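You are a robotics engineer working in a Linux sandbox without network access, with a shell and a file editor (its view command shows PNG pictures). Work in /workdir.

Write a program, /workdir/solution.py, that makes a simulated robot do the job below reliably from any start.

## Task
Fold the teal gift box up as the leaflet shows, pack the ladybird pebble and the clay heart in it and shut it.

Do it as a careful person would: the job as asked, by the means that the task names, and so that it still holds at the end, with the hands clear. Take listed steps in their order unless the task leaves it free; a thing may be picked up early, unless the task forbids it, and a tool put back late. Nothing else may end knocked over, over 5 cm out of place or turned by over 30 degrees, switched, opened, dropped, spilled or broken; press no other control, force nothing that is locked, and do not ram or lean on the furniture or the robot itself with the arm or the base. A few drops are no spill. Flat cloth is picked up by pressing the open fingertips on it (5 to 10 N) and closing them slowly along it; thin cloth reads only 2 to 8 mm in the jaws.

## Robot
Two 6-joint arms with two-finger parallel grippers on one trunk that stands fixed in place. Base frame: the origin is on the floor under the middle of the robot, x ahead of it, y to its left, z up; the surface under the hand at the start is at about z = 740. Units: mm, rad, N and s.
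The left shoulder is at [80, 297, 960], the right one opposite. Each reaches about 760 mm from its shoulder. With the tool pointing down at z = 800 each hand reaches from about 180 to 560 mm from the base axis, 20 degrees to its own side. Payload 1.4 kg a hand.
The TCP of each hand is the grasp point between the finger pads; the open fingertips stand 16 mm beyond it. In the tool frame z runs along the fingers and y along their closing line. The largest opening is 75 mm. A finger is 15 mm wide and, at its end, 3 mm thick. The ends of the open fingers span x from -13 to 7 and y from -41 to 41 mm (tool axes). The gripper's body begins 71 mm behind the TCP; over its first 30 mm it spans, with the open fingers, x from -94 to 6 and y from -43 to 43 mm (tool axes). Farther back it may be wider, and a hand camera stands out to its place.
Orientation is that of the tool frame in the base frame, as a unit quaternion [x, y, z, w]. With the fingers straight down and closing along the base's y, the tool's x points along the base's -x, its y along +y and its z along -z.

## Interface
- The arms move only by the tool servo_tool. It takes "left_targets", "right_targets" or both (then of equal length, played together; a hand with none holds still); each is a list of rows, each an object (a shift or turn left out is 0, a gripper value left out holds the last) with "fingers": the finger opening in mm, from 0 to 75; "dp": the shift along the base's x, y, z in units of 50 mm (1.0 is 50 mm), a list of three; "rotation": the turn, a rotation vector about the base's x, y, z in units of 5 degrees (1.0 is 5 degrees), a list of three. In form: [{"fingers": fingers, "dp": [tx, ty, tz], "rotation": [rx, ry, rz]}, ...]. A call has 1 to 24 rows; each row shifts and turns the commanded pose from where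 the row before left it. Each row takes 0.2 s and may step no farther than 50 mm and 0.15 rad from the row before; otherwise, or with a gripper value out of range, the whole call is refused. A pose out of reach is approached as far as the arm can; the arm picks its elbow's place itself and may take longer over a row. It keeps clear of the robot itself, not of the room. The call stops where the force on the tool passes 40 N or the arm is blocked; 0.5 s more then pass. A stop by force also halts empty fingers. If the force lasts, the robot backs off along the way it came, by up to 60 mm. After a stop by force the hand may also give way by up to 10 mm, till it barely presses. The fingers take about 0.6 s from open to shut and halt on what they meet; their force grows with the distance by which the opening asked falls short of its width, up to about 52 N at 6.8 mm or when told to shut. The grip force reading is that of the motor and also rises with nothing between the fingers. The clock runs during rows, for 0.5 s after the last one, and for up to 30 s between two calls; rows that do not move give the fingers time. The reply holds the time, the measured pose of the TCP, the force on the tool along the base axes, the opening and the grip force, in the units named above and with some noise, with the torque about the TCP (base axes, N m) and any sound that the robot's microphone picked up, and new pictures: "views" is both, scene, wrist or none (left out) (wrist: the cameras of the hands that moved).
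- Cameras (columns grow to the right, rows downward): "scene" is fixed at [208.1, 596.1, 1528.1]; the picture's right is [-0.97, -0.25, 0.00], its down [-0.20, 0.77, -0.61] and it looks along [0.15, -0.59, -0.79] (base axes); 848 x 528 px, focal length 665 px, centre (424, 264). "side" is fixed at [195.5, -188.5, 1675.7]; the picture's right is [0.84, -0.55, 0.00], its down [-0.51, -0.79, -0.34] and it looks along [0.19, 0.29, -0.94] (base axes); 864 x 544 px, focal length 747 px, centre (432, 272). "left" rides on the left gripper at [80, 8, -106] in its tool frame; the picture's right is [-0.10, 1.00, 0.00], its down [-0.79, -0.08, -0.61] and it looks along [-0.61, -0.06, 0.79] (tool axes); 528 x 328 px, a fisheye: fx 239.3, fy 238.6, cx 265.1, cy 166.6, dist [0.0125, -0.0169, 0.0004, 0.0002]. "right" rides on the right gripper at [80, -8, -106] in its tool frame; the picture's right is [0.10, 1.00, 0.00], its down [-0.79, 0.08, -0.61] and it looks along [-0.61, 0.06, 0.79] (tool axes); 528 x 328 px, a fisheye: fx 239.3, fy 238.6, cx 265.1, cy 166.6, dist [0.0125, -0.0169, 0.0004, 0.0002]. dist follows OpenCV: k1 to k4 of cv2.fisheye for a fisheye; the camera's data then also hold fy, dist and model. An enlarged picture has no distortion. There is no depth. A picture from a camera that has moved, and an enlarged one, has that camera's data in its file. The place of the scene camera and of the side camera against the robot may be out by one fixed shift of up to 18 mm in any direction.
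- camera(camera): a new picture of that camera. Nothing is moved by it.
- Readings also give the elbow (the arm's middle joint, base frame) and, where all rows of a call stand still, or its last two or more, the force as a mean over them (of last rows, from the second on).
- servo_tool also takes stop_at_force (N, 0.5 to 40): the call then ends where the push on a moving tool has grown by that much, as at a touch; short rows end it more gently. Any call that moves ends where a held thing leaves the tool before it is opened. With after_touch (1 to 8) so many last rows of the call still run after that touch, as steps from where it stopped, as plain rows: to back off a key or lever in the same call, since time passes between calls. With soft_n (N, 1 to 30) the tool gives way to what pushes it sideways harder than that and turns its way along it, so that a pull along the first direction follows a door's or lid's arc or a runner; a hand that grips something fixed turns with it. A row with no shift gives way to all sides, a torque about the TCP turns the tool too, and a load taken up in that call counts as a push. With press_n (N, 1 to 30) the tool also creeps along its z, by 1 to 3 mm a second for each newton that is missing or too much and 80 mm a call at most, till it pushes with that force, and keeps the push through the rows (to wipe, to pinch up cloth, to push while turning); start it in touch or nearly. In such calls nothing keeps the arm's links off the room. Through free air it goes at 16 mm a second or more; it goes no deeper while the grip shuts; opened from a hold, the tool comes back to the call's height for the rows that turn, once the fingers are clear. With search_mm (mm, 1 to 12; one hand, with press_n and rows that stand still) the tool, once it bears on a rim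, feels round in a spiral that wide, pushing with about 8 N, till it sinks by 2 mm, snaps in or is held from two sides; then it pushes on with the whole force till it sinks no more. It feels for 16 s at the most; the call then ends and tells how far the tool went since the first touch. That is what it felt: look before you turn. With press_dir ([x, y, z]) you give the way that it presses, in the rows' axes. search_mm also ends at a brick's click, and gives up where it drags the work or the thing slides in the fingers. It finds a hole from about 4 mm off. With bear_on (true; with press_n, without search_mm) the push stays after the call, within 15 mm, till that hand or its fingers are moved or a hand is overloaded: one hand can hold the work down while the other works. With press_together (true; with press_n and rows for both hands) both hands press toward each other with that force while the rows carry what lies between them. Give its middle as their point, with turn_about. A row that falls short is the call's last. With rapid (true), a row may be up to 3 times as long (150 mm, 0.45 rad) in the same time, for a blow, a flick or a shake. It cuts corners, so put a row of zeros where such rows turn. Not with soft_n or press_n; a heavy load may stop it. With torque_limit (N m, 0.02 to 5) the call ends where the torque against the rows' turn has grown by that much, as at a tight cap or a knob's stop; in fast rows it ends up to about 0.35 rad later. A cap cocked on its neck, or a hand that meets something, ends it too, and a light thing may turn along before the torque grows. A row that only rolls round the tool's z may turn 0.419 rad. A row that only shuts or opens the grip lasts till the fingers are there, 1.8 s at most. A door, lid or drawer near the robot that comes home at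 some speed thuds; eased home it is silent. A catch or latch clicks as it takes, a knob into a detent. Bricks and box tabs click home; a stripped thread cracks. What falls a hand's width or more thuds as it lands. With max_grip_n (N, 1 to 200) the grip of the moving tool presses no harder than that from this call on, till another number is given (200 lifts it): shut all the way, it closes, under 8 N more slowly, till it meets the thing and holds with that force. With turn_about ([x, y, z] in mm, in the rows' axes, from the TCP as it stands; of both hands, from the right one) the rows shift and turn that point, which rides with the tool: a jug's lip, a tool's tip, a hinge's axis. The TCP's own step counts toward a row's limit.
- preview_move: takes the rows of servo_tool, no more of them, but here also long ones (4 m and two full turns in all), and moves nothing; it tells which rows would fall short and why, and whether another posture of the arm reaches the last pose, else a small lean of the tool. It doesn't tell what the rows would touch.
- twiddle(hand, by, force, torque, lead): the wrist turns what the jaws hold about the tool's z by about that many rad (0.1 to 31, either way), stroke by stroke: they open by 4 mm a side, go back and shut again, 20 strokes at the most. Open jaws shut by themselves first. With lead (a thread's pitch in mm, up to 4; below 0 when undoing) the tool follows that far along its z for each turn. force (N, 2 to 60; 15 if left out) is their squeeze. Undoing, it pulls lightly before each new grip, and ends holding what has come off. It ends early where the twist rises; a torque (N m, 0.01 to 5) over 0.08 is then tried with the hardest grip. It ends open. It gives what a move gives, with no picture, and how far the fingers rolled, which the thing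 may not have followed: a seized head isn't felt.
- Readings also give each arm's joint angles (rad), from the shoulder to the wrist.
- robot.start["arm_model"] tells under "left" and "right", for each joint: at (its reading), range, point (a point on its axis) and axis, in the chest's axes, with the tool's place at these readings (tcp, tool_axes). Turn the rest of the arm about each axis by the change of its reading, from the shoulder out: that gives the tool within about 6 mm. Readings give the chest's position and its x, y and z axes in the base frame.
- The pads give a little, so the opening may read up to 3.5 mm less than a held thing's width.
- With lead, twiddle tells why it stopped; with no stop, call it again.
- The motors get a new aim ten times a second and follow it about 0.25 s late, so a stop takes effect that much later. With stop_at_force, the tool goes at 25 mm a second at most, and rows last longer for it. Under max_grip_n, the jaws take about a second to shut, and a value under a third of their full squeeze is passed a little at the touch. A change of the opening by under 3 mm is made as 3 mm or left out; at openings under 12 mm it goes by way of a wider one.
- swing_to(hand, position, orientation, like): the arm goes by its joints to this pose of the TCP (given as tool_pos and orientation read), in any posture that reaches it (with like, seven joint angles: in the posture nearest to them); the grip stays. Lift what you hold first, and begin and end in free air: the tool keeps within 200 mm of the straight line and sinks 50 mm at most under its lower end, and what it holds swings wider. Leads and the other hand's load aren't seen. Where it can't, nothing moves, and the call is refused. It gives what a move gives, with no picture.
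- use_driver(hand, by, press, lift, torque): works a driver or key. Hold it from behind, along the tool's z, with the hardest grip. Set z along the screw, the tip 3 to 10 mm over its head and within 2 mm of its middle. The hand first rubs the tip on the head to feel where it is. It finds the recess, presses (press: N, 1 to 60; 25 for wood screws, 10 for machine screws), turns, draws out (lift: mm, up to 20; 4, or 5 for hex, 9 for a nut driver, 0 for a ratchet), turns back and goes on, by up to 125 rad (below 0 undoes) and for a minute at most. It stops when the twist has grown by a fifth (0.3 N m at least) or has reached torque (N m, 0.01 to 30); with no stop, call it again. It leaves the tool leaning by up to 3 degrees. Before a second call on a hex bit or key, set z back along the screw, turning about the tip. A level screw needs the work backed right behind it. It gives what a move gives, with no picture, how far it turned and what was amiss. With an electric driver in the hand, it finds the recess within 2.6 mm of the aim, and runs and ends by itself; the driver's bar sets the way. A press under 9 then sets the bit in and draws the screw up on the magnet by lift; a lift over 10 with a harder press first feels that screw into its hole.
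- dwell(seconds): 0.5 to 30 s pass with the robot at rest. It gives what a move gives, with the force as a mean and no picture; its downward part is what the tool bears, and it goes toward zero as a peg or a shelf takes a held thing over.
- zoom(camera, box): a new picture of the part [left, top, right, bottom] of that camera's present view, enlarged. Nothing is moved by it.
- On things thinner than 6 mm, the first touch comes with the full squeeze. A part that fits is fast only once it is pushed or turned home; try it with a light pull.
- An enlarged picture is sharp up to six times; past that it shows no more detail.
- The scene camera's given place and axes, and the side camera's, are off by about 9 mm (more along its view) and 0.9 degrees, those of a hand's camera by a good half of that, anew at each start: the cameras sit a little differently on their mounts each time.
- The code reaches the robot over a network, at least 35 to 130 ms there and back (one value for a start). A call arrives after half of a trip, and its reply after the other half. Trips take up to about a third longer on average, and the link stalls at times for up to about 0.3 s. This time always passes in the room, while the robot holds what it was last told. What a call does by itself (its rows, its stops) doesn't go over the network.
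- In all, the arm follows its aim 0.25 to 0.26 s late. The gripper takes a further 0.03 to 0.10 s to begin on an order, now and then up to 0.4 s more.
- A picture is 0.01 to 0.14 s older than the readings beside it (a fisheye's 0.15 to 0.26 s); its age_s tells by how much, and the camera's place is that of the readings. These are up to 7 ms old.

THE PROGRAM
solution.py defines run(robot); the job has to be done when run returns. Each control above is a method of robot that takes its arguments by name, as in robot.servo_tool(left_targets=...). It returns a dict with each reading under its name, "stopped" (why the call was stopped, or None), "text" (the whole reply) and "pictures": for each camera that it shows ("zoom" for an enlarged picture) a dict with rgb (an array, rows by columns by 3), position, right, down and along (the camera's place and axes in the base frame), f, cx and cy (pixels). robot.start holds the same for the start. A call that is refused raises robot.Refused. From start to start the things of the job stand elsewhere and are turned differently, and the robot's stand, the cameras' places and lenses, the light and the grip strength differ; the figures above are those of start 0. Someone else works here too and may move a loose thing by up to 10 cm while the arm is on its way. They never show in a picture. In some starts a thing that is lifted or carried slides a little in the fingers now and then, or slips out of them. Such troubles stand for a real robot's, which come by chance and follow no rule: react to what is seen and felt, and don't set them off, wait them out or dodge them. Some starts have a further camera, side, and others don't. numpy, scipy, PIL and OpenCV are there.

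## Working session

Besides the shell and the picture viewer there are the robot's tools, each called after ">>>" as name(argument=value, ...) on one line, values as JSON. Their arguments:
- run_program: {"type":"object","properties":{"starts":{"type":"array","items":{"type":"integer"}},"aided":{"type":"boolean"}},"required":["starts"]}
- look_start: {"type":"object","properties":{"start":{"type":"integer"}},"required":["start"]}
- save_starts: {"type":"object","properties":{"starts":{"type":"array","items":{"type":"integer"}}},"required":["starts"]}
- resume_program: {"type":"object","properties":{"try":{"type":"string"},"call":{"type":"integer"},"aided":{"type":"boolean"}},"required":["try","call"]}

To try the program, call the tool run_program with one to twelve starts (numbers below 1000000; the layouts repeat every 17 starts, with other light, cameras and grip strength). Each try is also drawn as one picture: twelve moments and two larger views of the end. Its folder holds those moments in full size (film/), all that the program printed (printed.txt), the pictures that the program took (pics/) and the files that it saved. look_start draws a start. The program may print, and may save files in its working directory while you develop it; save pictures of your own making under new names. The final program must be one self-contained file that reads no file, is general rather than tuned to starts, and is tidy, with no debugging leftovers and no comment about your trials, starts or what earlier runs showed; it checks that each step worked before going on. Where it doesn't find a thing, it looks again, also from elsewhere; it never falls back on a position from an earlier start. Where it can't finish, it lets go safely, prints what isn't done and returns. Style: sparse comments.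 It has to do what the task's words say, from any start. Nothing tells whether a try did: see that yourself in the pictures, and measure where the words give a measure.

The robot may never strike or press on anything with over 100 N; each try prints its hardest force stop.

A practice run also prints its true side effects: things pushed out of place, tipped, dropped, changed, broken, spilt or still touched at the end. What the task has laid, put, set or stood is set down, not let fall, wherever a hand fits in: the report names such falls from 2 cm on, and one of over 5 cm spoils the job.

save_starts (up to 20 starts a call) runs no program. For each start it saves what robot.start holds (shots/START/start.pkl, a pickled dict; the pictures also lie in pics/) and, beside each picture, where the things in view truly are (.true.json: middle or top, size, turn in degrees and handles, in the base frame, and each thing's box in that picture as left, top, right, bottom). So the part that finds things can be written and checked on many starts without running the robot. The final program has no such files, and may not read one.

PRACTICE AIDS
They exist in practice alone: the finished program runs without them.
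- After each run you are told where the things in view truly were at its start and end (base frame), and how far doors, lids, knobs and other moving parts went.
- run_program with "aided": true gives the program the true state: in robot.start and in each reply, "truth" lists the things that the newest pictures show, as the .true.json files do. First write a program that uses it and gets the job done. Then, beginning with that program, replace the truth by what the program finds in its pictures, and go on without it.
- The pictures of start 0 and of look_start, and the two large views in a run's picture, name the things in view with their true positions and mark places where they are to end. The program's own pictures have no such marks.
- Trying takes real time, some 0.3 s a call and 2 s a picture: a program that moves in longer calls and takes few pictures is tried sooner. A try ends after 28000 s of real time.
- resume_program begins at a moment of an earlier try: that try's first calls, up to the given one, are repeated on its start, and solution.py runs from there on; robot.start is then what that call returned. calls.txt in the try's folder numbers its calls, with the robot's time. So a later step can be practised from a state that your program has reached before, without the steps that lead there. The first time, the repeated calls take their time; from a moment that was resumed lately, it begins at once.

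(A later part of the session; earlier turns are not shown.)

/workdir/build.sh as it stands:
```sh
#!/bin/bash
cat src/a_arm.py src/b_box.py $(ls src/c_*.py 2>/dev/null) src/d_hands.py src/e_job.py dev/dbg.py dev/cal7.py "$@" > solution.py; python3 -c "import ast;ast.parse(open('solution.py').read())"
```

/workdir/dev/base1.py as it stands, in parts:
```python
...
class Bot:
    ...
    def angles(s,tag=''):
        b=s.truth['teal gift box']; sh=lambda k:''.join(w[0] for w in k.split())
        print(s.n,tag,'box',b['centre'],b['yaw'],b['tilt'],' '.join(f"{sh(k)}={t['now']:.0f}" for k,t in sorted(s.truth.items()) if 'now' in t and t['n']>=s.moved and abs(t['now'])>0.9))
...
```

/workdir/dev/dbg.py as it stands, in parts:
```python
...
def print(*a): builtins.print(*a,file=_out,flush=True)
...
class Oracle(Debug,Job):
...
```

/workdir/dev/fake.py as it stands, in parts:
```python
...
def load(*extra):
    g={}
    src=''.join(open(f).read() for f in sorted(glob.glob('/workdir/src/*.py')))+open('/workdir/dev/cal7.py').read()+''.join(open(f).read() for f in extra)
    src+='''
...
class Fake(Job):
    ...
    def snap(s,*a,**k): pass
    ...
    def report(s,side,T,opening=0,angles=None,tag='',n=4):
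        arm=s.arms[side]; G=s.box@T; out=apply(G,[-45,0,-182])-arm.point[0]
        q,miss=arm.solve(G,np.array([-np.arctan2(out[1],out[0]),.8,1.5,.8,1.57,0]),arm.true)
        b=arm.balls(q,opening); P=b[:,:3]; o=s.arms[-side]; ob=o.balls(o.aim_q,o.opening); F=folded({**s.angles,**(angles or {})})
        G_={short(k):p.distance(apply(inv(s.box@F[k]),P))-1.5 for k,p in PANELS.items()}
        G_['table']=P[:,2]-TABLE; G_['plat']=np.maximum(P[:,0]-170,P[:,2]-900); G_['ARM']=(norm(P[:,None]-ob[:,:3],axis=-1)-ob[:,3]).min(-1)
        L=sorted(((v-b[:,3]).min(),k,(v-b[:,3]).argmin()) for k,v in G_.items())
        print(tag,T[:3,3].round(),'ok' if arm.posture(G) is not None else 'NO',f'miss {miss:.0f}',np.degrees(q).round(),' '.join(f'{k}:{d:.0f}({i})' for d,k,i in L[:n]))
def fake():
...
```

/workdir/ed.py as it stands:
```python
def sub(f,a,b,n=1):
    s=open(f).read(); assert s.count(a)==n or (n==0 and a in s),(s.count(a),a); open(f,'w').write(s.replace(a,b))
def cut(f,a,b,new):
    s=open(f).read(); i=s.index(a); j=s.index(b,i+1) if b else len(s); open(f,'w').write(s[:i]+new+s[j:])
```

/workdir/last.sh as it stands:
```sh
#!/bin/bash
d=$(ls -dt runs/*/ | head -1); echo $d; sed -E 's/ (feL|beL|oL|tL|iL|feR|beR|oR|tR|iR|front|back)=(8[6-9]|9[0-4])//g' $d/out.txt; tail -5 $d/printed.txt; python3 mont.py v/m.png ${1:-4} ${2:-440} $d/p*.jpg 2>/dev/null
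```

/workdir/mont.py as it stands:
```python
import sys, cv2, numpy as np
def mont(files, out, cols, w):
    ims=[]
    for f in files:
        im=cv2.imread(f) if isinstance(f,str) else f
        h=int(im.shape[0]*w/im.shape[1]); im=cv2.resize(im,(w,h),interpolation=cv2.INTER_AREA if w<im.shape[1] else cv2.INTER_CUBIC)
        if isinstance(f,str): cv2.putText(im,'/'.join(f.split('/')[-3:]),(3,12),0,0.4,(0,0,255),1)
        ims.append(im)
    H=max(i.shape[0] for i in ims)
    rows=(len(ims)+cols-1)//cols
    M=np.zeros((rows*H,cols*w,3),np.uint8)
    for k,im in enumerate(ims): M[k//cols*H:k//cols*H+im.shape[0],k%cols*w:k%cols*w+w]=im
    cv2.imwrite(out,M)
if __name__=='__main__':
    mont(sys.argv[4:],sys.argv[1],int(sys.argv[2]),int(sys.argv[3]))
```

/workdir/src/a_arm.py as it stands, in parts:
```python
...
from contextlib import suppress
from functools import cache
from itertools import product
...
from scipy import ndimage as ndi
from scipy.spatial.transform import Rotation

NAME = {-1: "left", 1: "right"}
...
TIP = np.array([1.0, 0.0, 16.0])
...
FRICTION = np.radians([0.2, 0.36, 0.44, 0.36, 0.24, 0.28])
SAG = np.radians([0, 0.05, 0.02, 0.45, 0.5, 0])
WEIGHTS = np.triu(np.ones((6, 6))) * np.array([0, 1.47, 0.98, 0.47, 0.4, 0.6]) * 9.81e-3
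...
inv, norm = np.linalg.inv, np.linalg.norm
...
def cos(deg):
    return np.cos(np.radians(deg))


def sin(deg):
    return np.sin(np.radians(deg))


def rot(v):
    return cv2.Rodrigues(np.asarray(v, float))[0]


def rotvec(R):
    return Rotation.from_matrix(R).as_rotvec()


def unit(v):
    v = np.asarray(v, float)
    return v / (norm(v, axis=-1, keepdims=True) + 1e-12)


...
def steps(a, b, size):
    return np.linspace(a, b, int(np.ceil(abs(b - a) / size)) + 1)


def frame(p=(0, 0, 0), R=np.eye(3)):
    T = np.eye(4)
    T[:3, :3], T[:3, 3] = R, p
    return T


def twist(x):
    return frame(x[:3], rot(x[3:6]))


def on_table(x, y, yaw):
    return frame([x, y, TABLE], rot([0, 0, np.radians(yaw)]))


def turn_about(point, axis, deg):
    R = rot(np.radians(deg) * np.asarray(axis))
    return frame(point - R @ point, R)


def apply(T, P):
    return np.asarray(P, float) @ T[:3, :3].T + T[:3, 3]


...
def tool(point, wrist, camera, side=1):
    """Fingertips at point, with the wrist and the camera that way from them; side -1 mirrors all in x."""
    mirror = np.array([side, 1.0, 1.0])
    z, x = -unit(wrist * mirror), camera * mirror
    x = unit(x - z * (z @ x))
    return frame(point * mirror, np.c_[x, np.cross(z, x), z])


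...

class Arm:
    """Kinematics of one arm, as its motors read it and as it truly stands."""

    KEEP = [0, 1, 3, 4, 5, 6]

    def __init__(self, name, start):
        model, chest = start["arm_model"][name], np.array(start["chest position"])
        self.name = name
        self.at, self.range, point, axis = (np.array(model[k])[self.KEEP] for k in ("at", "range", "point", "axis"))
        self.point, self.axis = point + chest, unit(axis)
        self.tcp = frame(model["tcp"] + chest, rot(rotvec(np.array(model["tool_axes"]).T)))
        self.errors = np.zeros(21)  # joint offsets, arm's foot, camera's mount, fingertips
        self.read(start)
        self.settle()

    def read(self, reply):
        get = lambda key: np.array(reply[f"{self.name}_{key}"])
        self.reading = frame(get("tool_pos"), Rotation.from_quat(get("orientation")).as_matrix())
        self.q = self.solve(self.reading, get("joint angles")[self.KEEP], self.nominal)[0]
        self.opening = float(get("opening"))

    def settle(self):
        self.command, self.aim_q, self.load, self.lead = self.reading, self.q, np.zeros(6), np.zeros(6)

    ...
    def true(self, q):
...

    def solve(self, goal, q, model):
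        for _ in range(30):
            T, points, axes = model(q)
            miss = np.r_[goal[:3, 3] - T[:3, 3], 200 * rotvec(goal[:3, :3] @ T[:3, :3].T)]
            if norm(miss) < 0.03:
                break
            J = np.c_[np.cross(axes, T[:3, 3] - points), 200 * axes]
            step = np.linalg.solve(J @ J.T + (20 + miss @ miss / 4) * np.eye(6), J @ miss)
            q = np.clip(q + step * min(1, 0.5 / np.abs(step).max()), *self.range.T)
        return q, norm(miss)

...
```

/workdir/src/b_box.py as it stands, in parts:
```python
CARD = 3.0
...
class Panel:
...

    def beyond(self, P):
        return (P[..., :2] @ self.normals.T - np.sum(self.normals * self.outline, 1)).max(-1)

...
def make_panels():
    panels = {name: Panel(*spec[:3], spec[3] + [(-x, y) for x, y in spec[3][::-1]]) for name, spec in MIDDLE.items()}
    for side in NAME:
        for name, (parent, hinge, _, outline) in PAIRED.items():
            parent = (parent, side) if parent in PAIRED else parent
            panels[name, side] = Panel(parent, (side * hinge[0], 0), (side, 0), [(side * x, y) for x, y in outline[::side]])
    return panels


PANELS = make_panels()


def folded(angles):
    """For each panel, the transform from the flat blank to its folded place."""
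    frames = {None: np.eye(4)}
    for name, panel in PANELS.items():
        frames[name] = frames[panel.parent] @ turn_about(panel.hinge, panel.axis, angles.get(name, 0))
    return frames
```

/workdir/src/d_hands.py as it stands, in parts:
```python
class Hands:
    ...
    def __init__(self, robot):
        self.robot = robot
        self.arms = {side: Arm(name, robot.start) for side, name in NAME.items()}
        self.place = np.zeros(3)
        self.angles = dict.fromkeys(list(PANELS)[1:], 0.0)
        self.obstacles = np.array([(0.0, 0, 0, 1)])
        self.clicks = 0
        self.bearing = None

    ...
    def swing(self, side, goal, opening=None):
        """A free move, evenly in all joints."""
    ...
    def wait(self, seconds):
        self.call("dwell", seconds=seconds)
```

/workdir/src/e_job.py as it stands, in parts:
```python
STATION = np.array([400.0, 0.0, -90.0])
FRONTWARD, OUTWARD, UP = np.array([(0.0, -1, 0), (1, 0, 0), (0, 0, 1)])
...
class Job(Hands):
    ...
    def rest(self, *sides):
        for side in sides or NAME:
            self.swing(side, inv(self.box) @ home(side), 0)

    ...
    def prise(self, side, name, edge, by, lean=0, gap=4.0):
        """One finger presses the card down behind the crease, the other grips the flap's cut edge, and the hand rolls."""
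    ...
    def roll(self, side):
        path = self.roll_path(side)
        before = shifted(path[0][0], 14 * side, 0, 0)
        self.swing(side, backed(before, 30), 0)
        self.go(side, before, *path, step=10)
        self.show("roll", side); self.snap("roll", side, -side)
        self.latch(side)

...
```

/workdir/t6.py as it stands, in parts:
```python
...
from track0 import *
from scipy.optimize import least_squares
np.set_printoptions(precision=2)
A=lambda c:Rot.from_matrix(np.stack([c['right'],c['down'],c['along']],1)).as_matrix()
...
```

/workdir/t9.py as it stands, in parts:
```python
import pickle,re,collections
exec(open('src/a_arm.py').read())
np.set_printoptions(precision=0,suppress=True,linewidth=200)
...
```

>>> run_program(starts=[7], aided=true)

```text
start 7: the program ran to its end; ended at 57 s after 39 calls; force stops 0; side effects: none; picture: runs/091_start7/film.png
truly, at the start (base frame, mm): teal gift box middle [364.0, -8.0, 741.0], turned -98.0 degrees; ladybird pebble middle [286.0, 249.0, 751.0], turned -126.0 degrees; teal gift box inside top [368.0, -8.0, 743.0], turned -98.0 degrees; clay heart middle [290.0, -398.0, 748.0], turned -104.0 degrees; teal gift box right inner wall middle [340.0, -187.0, 741.0], turned to -0.0 degrees (shut 90.0, open 0.0); teal gift box right wall top middle [345.0, -154.0, 741.0], turned to -0.0 degrees (shut 90.0, open 0.0); teal gift box right outer wall middle [349.0, -121.0, 741.0], turned to -0.0 degrees (shut 90.0, open 0.0); teal gift box right back ear middle [428.0, -118.0, 741.0], turned to 0.0 degrees (shut 90.0, open 0.0); teal gift box right lid wing middle [507.0, -122.0, 741.0], turned to 0.0 degrees (shut 90.0, open 0.0); teal gift box right front ear middle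 [273.0, -98.0, 741.0], turned to -0.0 degrees (shut 90.0, open 0.0); teal gift box left front ear middle [300.0, 103.0, 741.0], turned to -0.0 degrees (shut 90.0, open 0.0); teal gift box front wall middle [286.0, 3.0, 741.0], turned to 0.0 degrees (shut 90.0, open 0.0); teal gift box back wall middle [443.0, -18.0, 741.0], turned to -0.0 degrees (shut 90.0, open 0.0); teal gift box left outer wall middle [379.0, 105.0, 741.0], turned to -0.0 degrees (shut 90.0, open 0.0); teal gift box left wall top middle [384.0, 139.0, 741.0], turned to -0.0 degrees (shut 90.0, open 0.0); teal gift box lid middle [520.0, -28.0, 741.0], turned to -0.0 degrees (shut 90.0, open 0.0)
truly, at the end (base frame, mm): teal gift box middle [365.0, -8.0, 753.0], turned -98.0 degrees; ladybird pebble middle [286.0, 249.0, 751.0], turned -126.0 degrees; teal gift box inside top [369.0, -8.0, 754.0], turned -98.0 degrees; clay heart middle [290.0, -398.0, 748.0], turned -104.0 degrees; teal gift box right inner wall middle [342.0, -187.0, 753.0], turned to -0.0 degrees (shut 90.0, open 0.0); teal gift box left inner wall middle [389.0, 172.0, 753.0], turned to 0.0 degrees (shut 90.0, open 0.0); teal gift box right wall top middle [346.0, -154.0, 753.0], turned to 0.0 degrees (shut 90.0, open 0.0); teal gift box left wall top middle [384.0, 139.0, 753.0], turned to 0.1 degrees (shut 90.0, open 0.0); teal gift box right outer wall middle [350.0, -121.0, 753.0], turned to 0.0 degrees (shut 90.0, open 0.0); teal gift box left outer wall middle [380.0, 106.0, 753.0], turned to 0.1 degrees (shut 90.0, open 0.0); teal gift box left front ear middle [303.0, 103.0, 772.0], turned to 0.2 degrees (shut 90.0, open 0.0); teal gift box right back ear middle [428.0, -118.0, 742.0], turned to 0.7 degrees (shut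 90.0, open 0.0); teal gift box right front ear middle [277.0, -98.0, 772.0], turned to 0.2 degrees (shut 90.0, open 0.0); teal gift box right lid wing middle [507.0, -121.0, 742.0], turned to 0.1 degrees (shut 90.0, open 0.0); teal gift box left back ear middle [454.0, 83.0, 742.0], turned to -0.0 degrees (shut 90.0, open 0.0); teal gift box back wall middle [443.0, -18.0, 742.0], turned to 13.6 degrees (shut 90.0, open 0.0)
truly, parts that move: teal gift box right inner wall turns from 90 (shut) to 0 (open) degrees: -0 at the start, -0 to -0 on the way, -0 at the end; teal gift box right wall top turns from 90 (shut) to 0 (open) degrees: -0 at the start, -0 to 0.1 on the way, 0 at the end; teal gift box right outer wall turns from 90 (shut) to 0 (open) degrees: -0 at the start, -0 to 0.1 on the way, 0 at the end; teal gift box right back ear turns from 90 (shut) to 0 (open) degrees: 0 at the start, 0 to 0.7 on the way, 0.7 at the end; teal gift box right lid wing turns from 90 (shut) to 0 (open) degrees: 0 at the start, 0 to 0.1 on the way, 0.1 at the end; teal gift box right front ear turns from 90 (shut) to 0 (open) degrees: -0 at the start, -0 to 0.2 on the way, 0.2 at the end; teal gift box left front ear turns from 90 (shut) to 0 (open) degrees: -0 at the start, -0 to 0.2 on the way, 0.2 at the end; teal gift box front wall turns from 90 (shut) to 0 (open) degrees: 0 at the start, 0 to 0.8 on the way, 0.8 at the end
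```

```bash
cd /workdir && ./last.sh 3 520
```

```text
runs/091_start7/
7 t=5 look [364.0, -8.0, 741.0] -98.0 0 
MARK flat 7
11 prise R p [87.  70.2  1.7] err [-3.  -2.1 -3.3] F [ 0.1  3.4 20.9] o 69.9 g 11.3 q [ 36.  47.  90.  37.  93. -52.]
12 prise R p [88.2 67.4  4. ] err [-1.8 -4.9 -4.3] F [-1.   6.1 21.7] o 69.4 g 8.3 q [ 38.  44.  97.  31.  97. -51.]
13 prise R p [88.4 65.8  7.2] err [-1.6 -6.1 -4.3] F [-1.3  5.  21.7] o 69.0 g 9.2 q [ 39.  40. 103.  24. 101. -49.]
14 prise R p [88.9 63.3 10.2] err [-1.1 -7.8 -4.3] F [-1.7  3.9 22.2] o 68.0 g 8.1 q [ 41.  38. 109.  17. 105. -48.]
15 prise R p [88.9 61.  13.1] err [-1.1 -9.  -4.3] F [-1.7  4.6 22.7] o 67.0 g 9.0 q [ 44.  36. 114.  10. 110. -47.]
17 t=23 prise [365.0, -8.0, 742.0] -97.0 0 back=34
23 t=30 look [365.0, -8.0, 742.0] -97.0 0 
MARK p1 23
27 prise L p [-88.6  69.4   1.2] err [ 1.4 -2.9 -3.8] F [ 1.5  4.5 21.9] o 72.2 g 10.7 q [ 36.  54.  78.  46.  90. -60.]
28 prise L p [-89.4  67.6   4.8] err [ 0.6 -4.7 -3.5] F [ 0.8  6.7 22.7] o 71.5 g 7.7 q [ 37.  49.  87.  37.  93. -59.]
29 prise L p [-89.9  65.1   7.5] err [ 0.1 -6.7 -4. ] F [-0.3  5.3 22.3] o 70.4 g 11.2 q [ 38.  45.  95.  28.  95. -58.]
30 prise L p [-90.6  63.7  10.3] err [-0.6 -7.4 -4.2] F [ 0.   5.5 21.5] o 68.5 g 9.3 q [ 39.  42. 103.  19.  99. -57.]
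31 prise L p [-90.8  62.3  13.1] err [-0.8 -7.8 -4.2] F [ 0.   4.6 23. ] o 66.6 g 8.2 q [ 41.  39. 109.  10. 102. -57.]
33 t=48 prise [365.0, -8.0, 742.0] -97.0 0 back=40 lid=-2
39 t=56 look [365.0, -8.0, 753.0] -98.0 14 back=14
MARK p2 39
```

```bash
cd /workdir
cp dev/cal7.py /tmp/cal7.py; python3 t6.py; cp /tmp/cal7.py dev/cal7.py; python3 - <<'E'
import json,glob,pickle
for st in range(17):
    T={}
    for f in glob.glob(f'shots/{st}/pics/*.true.json'):
        d=json.load(open(f)); d=d if isinstance(d,list) else d.get('things',d)
        for t in d: T[t['name']]=t
    s=pickle.load(open(f'shots/{st}/start.pkl','rb'))
    print(st,s['chest position'],[(k[:6],T[k]['centre'],T[k]['yaw']) for k in T if k in('teal gift box','ladybird pebble','clay heart') or 'leaf' in k])
print(T.get('clay heart'))
E
```

```text
7 left 75.0 [  78.16    8.88 -105.65] [ 0.16 -0.46  0.43 -0.69  0.54 -1.19] [ 1.26 -0.42 -0.71] [ 0.07 -0.63 -0.23] [ 5.72  2.35 -8.98] [-0.46 -0.28  0.04] [1.26 1.11 0.96 0.96 0.51 1.26]
7 right 75.0 [  80.04   -7.09 -106.04] [-0.55 -0.33  0.09  2.13 -2.26  3.95] [ 7.72 -1.82 -2.54] [-0.15 -0.58 -0.79] [-3.54 -0.3   3.41] [ 0.34 -0.38  0.22] [0.72 0.53 0.59 0.8  0.67 0.76]
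15 left 75.1 [  78.25    8.89 -105.59] [ 0.14  0.72  0.12  1.87  0.3  -1.43] [12.51 -0.84 -1.92] [ 0.09 -1.46 -0.21] [ 2.33 -0.11 -1.61] [-0.39 -0.22  0.08] [1.82 1.24 1.25 1.19 1.09 0.63]
15 right 75.1 [  79.97   -7.03 -106.06] [-0.35 -0.01  0.3  -1.89 -1.6   1.4 ] [-6.91 -1.83 -0.14] [-0.01 -1.   -0.5 ] [-3.44 -1.38  7.08] [ 0.1  -0.17  0.1 ] [1.08 1.24 0.77 1.24 0.9  1.26]
0 [0.0, -0.0, 960.2] [('teal g', [275.0, 98.0, 741.0], -55.0), ('ladybi', [363.0, 325.0, 751.0], -64.0), ('clay h', [402.0, -165.0, 748.0], -148.0)]
1 [0.0, 0.1, 959.9] [('teal g', [481.0, 57.0, 741.0], -110.0), ('ladybi', [652.0, 219.0, 751.0], -163.0), ('clay h', [507.0, -321.0, 748.0], -128.0)]
2 [-0.1, -0.0, 960.1] [('teal g', [276.0, 8.0, 741.0], -94.0), ('ladybi', [392.0, 143.0, 751.0], 69.0), ('clay h', [447.0, -345.0, 748.0], -122.0)]
3 [-0.1, -0.1, 960.1] [('teal g', [336.0, 133.0, 741.0], -106.0), ('ladybi', [291.0, 343.0, 751.0], -168.0), ('clay h', [401.0, -106.0, 748.0], -32.0)]
4 [-0.1, -0.0, 959.9] [('teal g', [445.0, -62.0, 741.0], 13.0), ('ladybi', [404.0, 245.0, 751.0], 39.0), ('clay h', [579.0, -266.0, 748.0], -120.0)]
5 [-0.1, -0.0, 960.1] [('teal g', [431.0, 48.0, 741.0], -114.0), ('ladybi', [420.0, 364.0, 751.0], -28.0), ('clay h', [578.0, -200.0, 748.0], -131.0)]
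6 [-0.0, 0.1, 960.1] [('teal g', [442.0, -62.0, 741.0], -59.0), ('ladybi', [575.0, 180.0, 751.0], 153.0), ('clay h', [496.0, -356.0, 748.0], 162.0)]
7 [0.0, -0.1, 960.0] [('teal g', [364.0, -8.0, 741.0], -98.0), ('ladybi', [286.0, 249.0, 751.0], -126.0), ('clay h', [290.0, -398.0, 748.0], -104.0)]
8 [-0.1, 0.0, 959.9] [('teal g', [309.0, -129.0, 741.0], -100.0), ('ladybi', [437.0, 144.0, 751.0], -143.0), ('clay h', [444.0, -338.0, 748.0], 18.0)]
9 [-0.0, -0.2, 959.9] [('teal g', [432.0, 18.0, 741.0], 142.0), ('ladybi', [470.0, 266.0, 751.0], 176.0), ('clay h', [474.0, -302.0, 748.0], -17.0)]
10 [-0.0, 0.0, 960.0] [('teal g', [509.0, -59.0, 741.0], 89.0), ('ladybi', [409.0, 195.0, 751.0], -150.0), ('clay h', [355.0, -268.0, 748.0], -180.0)]
11 [-0.1, 0.1, 960.1] [('teal g', [487.0, 58.0, 741.0], -80.0), ('ladybi', [484.0, 374.0, 751.0], 109.0), ('clay h', [560.0, -196.0, 748.0], -106.0)]
12 [-0.1, -0.1, 959.9] [('teal g', [323.0, -4.0, 741.0], -64.0), ('ladybi', [442.0, 220.0, 751.0], 170.0), ('clay h', [434.0, -254.0, 748.0], -10.0)]
13 [0.1, 0.0, 960.0] [('teal g', [411.0, -40.0, 741.0], 98.0), ('ladybi', [541.0, 274.0, 751.0], 123.0), ('clay h', [537.0, -362.0, 748.0], -79.0)]
14 [0.0, 0.1, 960.0] [('teal g', [399.0, 114.0, 741.0], -90.0), ('ladybi', [596.0, 260.0, 751.0], -159.0), ('clay h', [479.0, -266.0, 748.0], 64.0)]
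15 [0.1, -0.0, 960.0] [('teal g', [329.0, -65.0, 741.0], -66.0), ('ladybi', [378.0, 255.0, 751.0], -70.0), ('clay h', [424.0, -325.0, 748.0], -148.0)]
16 [0.1, -0.0, 960.2] [('teal g', [510.0, 73.0, 741.0], 116.0), ('ladybi', [507.0, 266.0, 751.0], 7.0), ('clay h', [466.0, -190.0, 748.0], -73.0)]
{'name': 'clay heart', 'centre': [466.0, -190.0, 748.0], 'size': [48.0, 40.0, 17.0], 'yaw': -73.0, 'tilt': 0, 'foot_top_z': [740.0, 757.0], 'box': [29, 186, 41, 201]}
```

View /workdir/v/m.png

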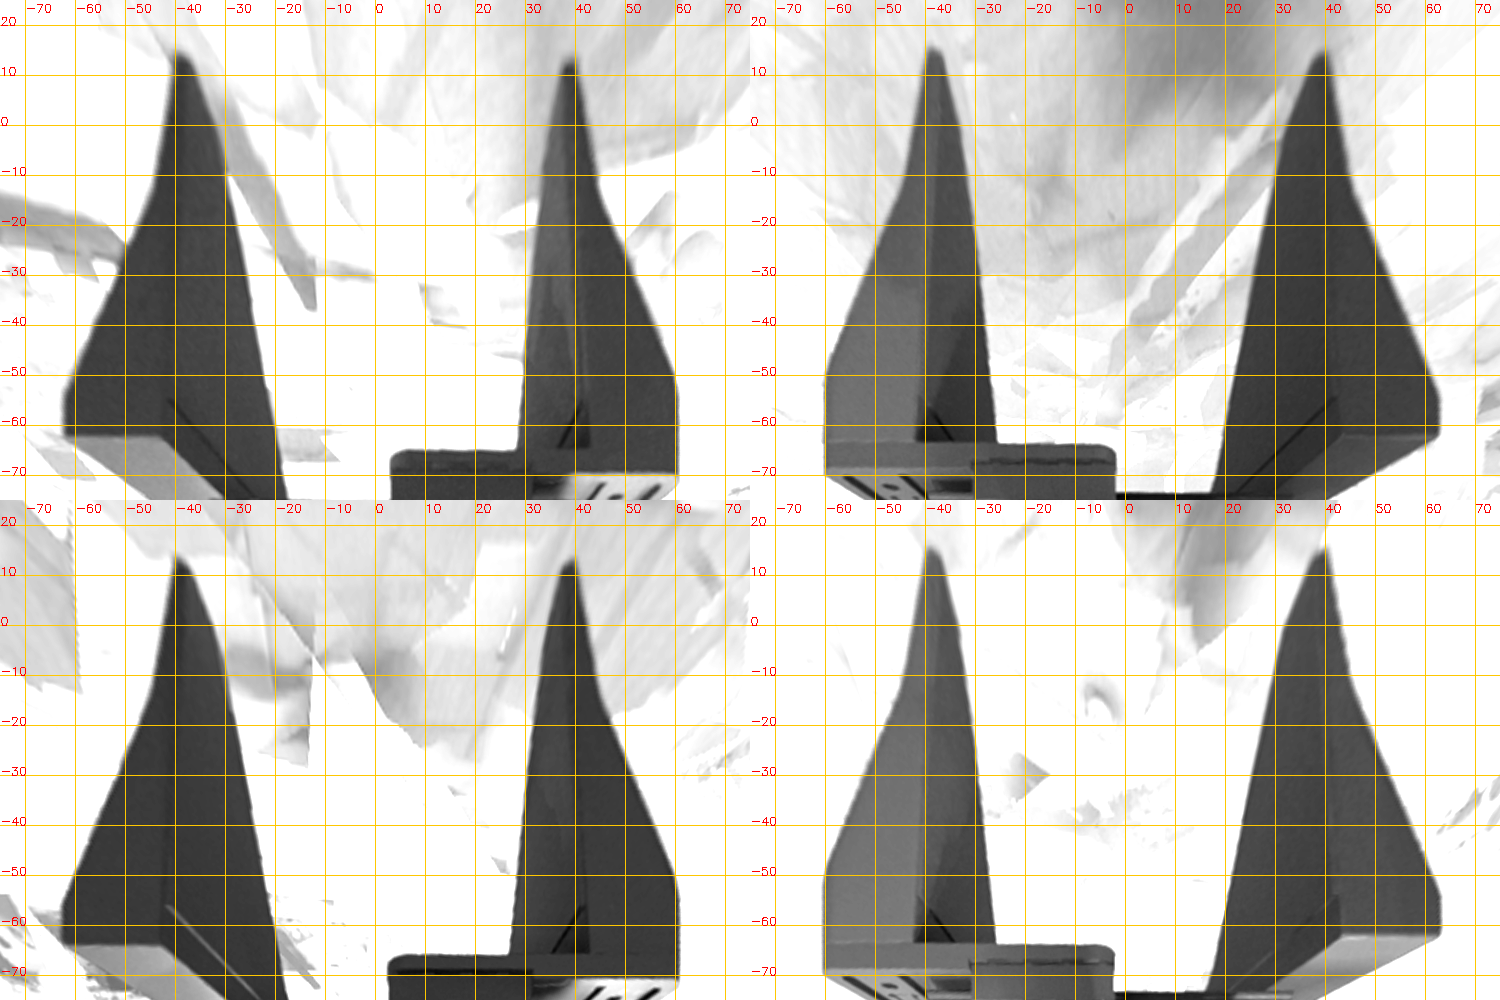

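```bash
cd /workdir && python3 - <<'E'
from ed import *
f='src/a_arm.py'
sub(f,'SAG = np','BACKLASH = np.radians([0.12, 0.04, 0, 0, 0.04, 0.05])\nSAG = np')
sub(f,'from scipy.spatial.transform','from scipy.optimize import least_squares\nfrom scipy.spatial.transform')
sub(f,'''        self.read(start)
        self.settle()
''','''        self.read(start)
        self.settle()
        self.mount = inv(self.reading) @ camera_pose(start["pictures"][name])
''')
sub(f,'class Arm:','''def camera_pose(picture):
    return frame(picture["position"], rot(rotvec(np.c_[picture["right"], picture["down"], picture["along"]])))


class Arm:''')
sub(f,'    def solve(self','''    def camera(self, q):
        return self.true(q)[0] @ frame(-TIP - self.errors[18:]) @ self.mount @ twist(self.errors[12:18])

    def solve(self''')
f='src/b_box.py'
sub(f,'''    def beyond(self''','''    def finish(self, children):
        """Sets up the solid's bounding planes, which of them are teal, and points along its edges."""
        middles = (self.outline + np.roll(self.outline, -1, 0)) / 2
        creases = np.any([np.abs((middles - p.hinge[:2]) @ p.out[:2]) < 0.1 for p in (self, *children)], 0)
        sides = np.c_[self.normals, np.zeros(len(middles)), -np.sum(self.normals * middles, 1)]
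        self.planes, self.teal = np.r_[sides, [(0, 0, 1, -CARD), (0, 0, -1, 0)]], np.r_[creases, True, True]
        self.corners = np.c_[self.outline, np.full(len(middles), CARD / 2)]
        self.middle = self.corners.mean(0)
        self.radius = norm(self.corners - self.middle, axis=1).max() + 1
        edges = zip(self.outline, np.roll(self.outline, -1, 0) - self.outline, self.normals)
        self.rim = np.array([(*a + s * unit(d), z, *n, 0) for a, d, n in edges for s in np.arange(2, norm(d) - 1, 4) for z in (0, CARD)])
        grid = np.array(list(product(range(-200, 201, 16), range(-104, 261, 16), [CARD / 2])))
        self.dots = grid[self.beyond(grid) < 0]

    def beyond(self''')
sub(f,'''    return panels
''','''    for name, panel in panels.items():
        panel.finish([child for child in panels.values() if child.parent == name])
        panel.hinges = [name, *panels[panel.parent].hinges] if panel.parent else []
    return panels
''')
sub(f,'PANELS = make_panels()\n','PANELS = make_panels()\nHINGES = list(PANELS)[1:]\n')
cut(f,'def folded(angles)',None,'''def folded(angles, place=None):
    """For each panel, the transform from the flat blank to its folded place."""
    frames = {"base": np.eye(4) if place is None else on_table(*place)}
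    for name in HINGES:
        panel = PANELS[name]
        frames[name] = frames[panel.parent] @ turn_about(panel.hinge, panel.axis, angles.get(name, 0))
    return frames


def dots(angles, place=None):
    return np.concatenate([apply(T, PANELS[name].dots) for name, T in folded(angles, place).items()])
''')
sub('src/d_hands.py','list(PANELS)[1:]','HINGES')
E
cat > src/c_view.py <<'E'


THETA = np.linspace(0, 1.4, 1400)


class View:
    """A picture, the pose of its camera, and the balls of the robot that may hide things in it."""

    def __init__(self, picture, pose, balls):
        self.pose, self.balls, self.hits = pose, balls, {}
        self.centre, self.focal = np.array([picture["cx"], picture["cy"]]), np.array([picture["f"], picture.get("fy", picture["f"])])
        self.radii = THETA * (1 + THETA[:, None] ** (2, 4, 6, 8) @ picture["dist"]) if picture.get("model") == "fisheye" else np.tan(THETA)
        self.rgb = cv2.GaussianBlur(picture["rgb"].astype(np.float32), (0, 0), 0.7)
        self.size = np.array(self.rgb.shape[1::-1])
        self.tint = self.rgb @ np.float32([-1, 0.5, 0.5])
        self.purity = self.tint / (self.rgb @ np.float32([1, 0.5, 0.5]) + 10)
        self.teal = np.clip((self.purity - 0.17) / 0.16, 0, 1)

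    def project(self, P):
        d = apply(inv(self.pose), P)
        r = np.hypot(d[..., 0], d[..., 1]) + 1e-9
        return d[..., :2] * (np.interp(np.arctan2(r, d[..., 2]), THETA, self.radii) / r)[..., None] * self.focal + self.centre

    def rays(self, pixels):
        d = (pixels - self.centre) / self.focal
        theta = np.interp(norm(d, axis=-1, keepdims=True), self.radii, THETA)
        return np.concatenate([unit(d) * np.sin(theta), np.cos(theta)], -1) @ self.pose[:3, :3].T

    @cached_property
    def clear(self):
        """How far each pixel sees before it meets the robot."""
        pixels = np.stack(np.meshgrid(*(np.arange(1.5, n, 4) for n in self.size)), -1)
        rays = self.rays(pixels)
        depth = 2000.0 * (rays @ self.pose[:3, 2] > 0.52)
        for *centre, radius in self.balls:
            to = centre - self.pose[:3, 3]
            depth = np.where(rays @ to > np.sqrt(abs(to @ to - (radius + 3) ** 2)), np.minimum(depth, norm(to) - radius), depth)
        return cv2.resize(depth.astype(np.float32), self.size, interpolation=cv2.INTER_NEAREST)

    def shows(self, P):
        return sample(self.clear, self.project(P), 0) > norm(P - self.pose[:3, 3], axis=-1)

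    def meet(self, rays, name, T):
        """Which rays meet this panel, how far off, and whether on a teal face rather than a cut edge."""
        panel, origin = PANELS[name], self.pose[:, 3]
        to = apply(T, panel.middle) - origin[:3]
        near = np.flatnonzero(rays @ to > np.sqrt(max(to @ to - panel.radius ** 2, 0)))
        planes = panel.planes @ inv(T)
        speed = planes[:, :3] @ rays[near].T + 1e-12
        t = -(planes @ origin)[:, None] / speed
        enter = np.where(speed < 0, t, -1)
        depth = enter.max(0)
        hit = (depth > 0) & (depth < np.where(speed > 0, t, np.inf).min(0))
        return near[hit], depth[hit], panel.teal[enter[:, hit].argmax(0)]

    @cached_property
    def grid(self):
        pixels = np.random.default_rng(0).uniform(0, self.size - 1, (16000, 2))
        pixels = pixels[sample(self.clear, pixels, 0) > 500]
        return self.rays(pixels), sample(self.teal, pixels)

    def misfit(self, frames):
        """Falls with each teal pixel that the model covers and rises with each other one."""
        rays, teal = self.grid
        for name, T in frames.items():
            if name not in self.hits or (self.hits[name][0] != T).any():
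                self.hits[name] = T, self.meet(rays, name, T)
        return np.sum(1 - 2 * teal[nearest(len(rays), [hit for _, hit in self.hits.values()])[1]])

    def edges(self, frames):
        """Points where the model shows a border of teal: places, panel numbers, pixels and outward normals."""
        P = np.concatenate([apply(T, PANELS[name].rim[:, :3]) for name, T in frames.items()])
        along = np.concatenate([np.cross(PANELS[name].rim[:, 3:], (0, 0, np.sign(T[:3, 2] @ (self.pose - T)[:3, 3]))) @ T[:3, :3].T for name, T in frames.items()])
        owners = np.repeat(np.arange(len(PANELS)), [len(panel.rim) for panel in PANELS.values()])
        pixels = self.project(P)
        normals = unit(self.project(P + along) - pixels)[:, ::-1] * (1, -1)
        keep = self.shows(P)
        for inside in (True, False):
            rays = self.rays(pixels[keep] + (-1.5 if inside else 1.5) * normals[keep])
            depth, teal = nearest(len(rays), [self.meet(rays, *item) for item in frames.items()])
            behind = depth - norm(P[keep] - self.pose[:3, 3], axis=1)
            keep[keep] = (teal == inside) & (behind > -6) & ((behind < 6) | (not inside))
        return P[keep], owners[keep], pixels[keep], normals[keep]

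    def border(self, pixels, normals, reach):
        """How far along each normal the teal really ends; NaN where it doesn't."""
        s = np.arange(-reach - 3, reach + 3.1, 0.5)
        lines = pixels[:, None] + s[:, None] * normals[:, None]
        tint, purity = sample(self.tint, lines), sample(self.purity, lines)
        drop = tint[:, 3:-7] - tint[:, 7:-3]
        before, peak, after = drop[:, :-2], drop[:, 1:-1], drop[:, 2:]
        inner, outer = purity[:, :-12], np.minimum(purity[:, 9:-3], purity[:, 12:])
        score = (peak >= before) * (peak > after) * (inner > 0.22) * np.clip(peak / (tint[:, :-12].clip(0) + 8) - 0.12, 0, 0.2) * np.clip(inner - outer - 0.1, 0, 0.2)
        pick = np.arange(len(pixels)), (score / (1 + (s[6:-6] / reach) ** 2)).argmax(1)
        offsets = s[6:-6][pick[1]] + 0.25 * (before - after)[pick] / np.minimum((before + after - 2 * peak)[pick], -1e-6)
        within = (np.abs(lines[:, 6:-6][pick] - self.size / 2) < self.size / 2 - 5).all(1)
        return np.where((score[pick] > 0) & within, offsets, np.nan)

    def search(self, angles, place, spread, count=1):
        """The places within spread of place where the model covers most teal and least else."""
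        P, cover = dots(angles)[::2], cv2.GaussianBlur((3 * self.teal - 2) * (self.clear > 500), (0, 0), 2)
        yaws = steps(-spread[2], spread[2], min(6, spread[2] / 4))
        shifts = np.array(list(product(*(steps(-s, s, min(16, s / 4)) for s in spread[:2]), [0])))
        scores = np.array([sample(cover, self.project(apply(on_table(*place + (0, 0, yaw)), P) + shifts[:, None]), 0).mean(1) for yaw in yaws])
        return [place + shifts[k] + (0, 0, yaws[i]) for i, k in zip(*np.unravel_index(np.argsort(-scores, None)[:count], scores.shape))]


def sample(image, pixels, order=1):
    return ndi.map_coordinates(image, [pixels[..., 1], pixels[..., 0]], order=order)


def nearest(count, hits):
    depth, teal = np.full(count, np.inf), np.zeros(count, bool)
    for index, far, face in hits:
        closer = far < depth[index]
        depth[index[closer]], teal[index[closer]] = far[closer], face[closer]
    return depth, teal


CARRIED = np.array([[hinge in panel.hinges for hinge in HINGES] for panel in PANELS.values()])


class Fit:
    """Pulls the model's edges onto the borders of teal by changing its place, its hinges and the cameras' poses."""

    def __init__(self, views, place, angles, spread, play, reaches):
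        spread = np.r_[spread, np.tile(np.repeat(play, 3), len(views))] + 1e-6
        x, poses = np.zeros(len(spread)), [view.pose for view in views]
        self.place, self.angles = place, angles
        for reach in reaches:
            frames = folded(self.angles, self.place)
            J, offsets, self.owners = map(np.concatenate, zip(*(self.rows(view, k, len(views), frames, reach) for k, view in enumerate(views))))
            self.matched, found = np.abs(offsets) < 1.5, np.isfinite(offsets)
            J, wanted = J[found], offsets[found] + J[found] @ x
            for scale in (1, 0.5, 0.3, 0.25):
                weights = 0.3 / (1 + ((J @ x - wanted) / (scale * reach)) ** 2) ** 2 / max(1, reach / 3) ** 2
                self.information = (J.T * weights) @ J + np.diag(spread ** -2)
                x = np.linalg.solve(self.information, (J.T * weights) @ wanted)
            self.place, self.angles = place + x[:3], {name: angles[name] + change for name, change in zip(HINGES, x[3:])}
            for view, pose, change in zip(views, poses, x[3 + len(HINGES):].reshape(-1, 6)):
                view.pose, view.hits = pose @ twist(change), {}
        self.share = self.matched.sum() / (len(self.matched) + 1)

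    @staticmethod
    def rows(view, k, count, frames, reach):
        P, owners, pixels, normals = view.edges(frames)
        gain = np.stack([np.sum((view.project(P + 0.1 * e) - pixels) * normals, 1) * 10 for e in np.eye(3)], 1)
        turning = lambda T, point, axis: np.radians(np.cross(P - apply(T, point), gain) @ (T[:3, :3] @ axis))
        hinges = np.stack([turning(frames[name], PANELS[name].hinge, PANELS[name].axis) for name in HINGES], 1) * CARRIED[owners]
        cameras, R = np.zeros((len(P), 6 * count)), view.pose[:3, :3]
        cameras[:, 6 * k:6 * k + 6] = -np.c_[gain @ R, np.cross(P - view.pose[:3, 3], gain) @ R]
        return np.c_[gain[:, :2], turning(frames["base"], (0, 0, 0), (0, 0, 1)), hinges, cameras], view.border(pixels, normals, reach), owners
E
sed -i 's/^from functools import cache$/from functools import cache, cached_property/' src/a_arm.py
cat > t14.py <<'E'
import sys; sys.path.insert(0,'dev')
from fake import load
globals().update(load())
j=fake()
IN=(-1,-.6,0)
LOOKOUTS = [
    ((250, -100, 220), (0, 0, 1), FRONTWARD), ((230, 40, 170), (0.1, -0.1, 1), IN), ((150, -30, 200), (0, 0, 1), OUTWARD),
    ((70, 70, 90), (0, 0, 1), OUTWARD), ((50, -70, 80), (0, 0.2, 1), OUTWARD), ((60, 0, 110), (0.5, -0.1, 1), OUTWARD),
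    ((50, 0, 90), (0.2, -0.6, 1), OUTWARD), ((150, -40, 80), (0, -0.1, 1), FRONTWARD), ((80, 0, 90), (1, 0, 1), FRONTWARD),
    ((70, 0, 90), (1, -0.1, 1), (-1, -0.2, 0)), ((60, 20, 90), (0.6, -0.7, 1), (-0.8, -1, 0)), ((60, 0, 100), (0, -0.6, 1), FRONTWARD),
    ((100, -40, 90), (-0.4, -0.15, 1), FRONTWARD),
]
j.rest()
for side in (1,-1):
  for L in LOOKOUTS:
    T=tool(*L,side)
    if side==1: j.report(side,T,75,n=2)
    j.swing(side,T,75)
  j.rest(side)
print(j.rows)
E
time python3 t14.py
```

```text
 [ 250. -100.  220.] ok miss 0 [ 10.   3. 102.  75.  90.  10.] plat:123(14) table:220(8)
 [230.  40. 170.] ok miss 0 [ 2. 24. 88. 61. 84. 61.] table:165(8) iR:166(8)
 [150. -30. 200.] ok miss 0 [ 32.  21.  85.  74.  90. -58.] plat:134(7) tR:197(8)
 [70. 70. 90.] ok miss 0 [ 34.  57.  50.  72.  90. -56.] base:87(0) back:87(8)
 [ 50. -70.  80.] ok miss 0 [ 44.  42.  81.  65.  82. -47.] base:70(8) front:71(8)
 [ 60.   0. 110.] ok miss 0 [ 32.  23. 104.  33.  71. -56.] base:103(0) front:103(0)
 [50.  0. 90.] ok miss 0 [ 47.  22. 118.  11. 105. -49.] plat:53(30) base:67(0)
 [150. -40.  80.] ok miss 0 [ 25.  24. 107.  42.  92.  25.] plat:57(29) iR:77(8)
 [80.  0. 90.] ok miss 0 [ 13.  35. 103.  28.  46.  19.] oR:59(8) table:62(8)
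 [70.  0. 90.] ok miss 0 [ 12.  31. 120.  12.  47.  90.] oR:75(11) base:75(8)
 [60. 20. 90.] ok miss 0 [ 23.  19. 132. -13.  78.  69.] oR:61(8) base:61(8)
 [ 60.   0. 100.] ok miss 0 [ 40.  22. 110.  23. 109.  36.] plat:55(29) oR:96(8)
 [100. -40.  90.] ok miss 0 [ 40.  40.  83.  65. 112.  40.] plat:53(29) base:73(0)
332
real	0m0.994s
user	0m1.106s
sys	0m0.063s
```

```bash
cd /workdir && cat > dev/x2.py <<'E'
LOOKOUTS = [
    ((250, -100, 220), (0, 0, 1), FRONTWARD), ((230, 40, 170), (0.1, -0.1, 1), (-1,-.6,0)), ((150, -30, 200), (0, 0, 1), OUTWARD),
    ((70, 70, 90), (0, 0, 1), OUTWARD), ((50, -70, 80), (0, 0.2, 1), OUTWARD), ((60, 0, 110), (0.5, -0.1, 1), OUTWARD),
    ((50, 0, 90), (0.2, -0.6, 1), OUTWARD), ((150, -40, 80), (0, -0.1, 1), FRONTWARD), ((80, 0, 90), (1, 0, 1), FRONTWARD),
    ((70, 0, 90), (1, -0.1, 1), (-1, -0.2, 0)), ((60, 20, 90), (0.6, -0.7, 1), (-0.8, -1, 0)), ((60, 0, 100), (0, -0.6, 1), FRONTWARD),
    ((100, -40, 90), (-0.4, -0.15, 1), FRONTWARD),
]
def main(spy):
    j=Oracle(spy); j.place=STATION.copy(); D=[]
    for side in NAME: j.swing(side,tool((330,-60,200),(0.2,0,1),FRONTWARD,side),75)
    scene=spy.camera(camera='scene')['pictures']['scene']
    for side in NAME:
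        a=j.arms[side]
        for L in LOOKOUTS:
            j.swing(side,tool(*L,side),75); j.wait(.5)
            D.append(dict(side=side,pic=spy.camera(camera=a.name)['pictures'][a.name],last={k:v for k,v in spy.last.items() if k!='pictures'},lead=a.lead,truth=dict(spy.truth)))
        j.swing(side,tool((330,-60,200),(0.2,0,1),FRONTWARD,side),75)
    j.snap('end')
    pickle.dump((spy.start,scene,D),open('cal.pkl','wb'))
E
./build.sh dev/x2.py
```

```text
(no output)
```

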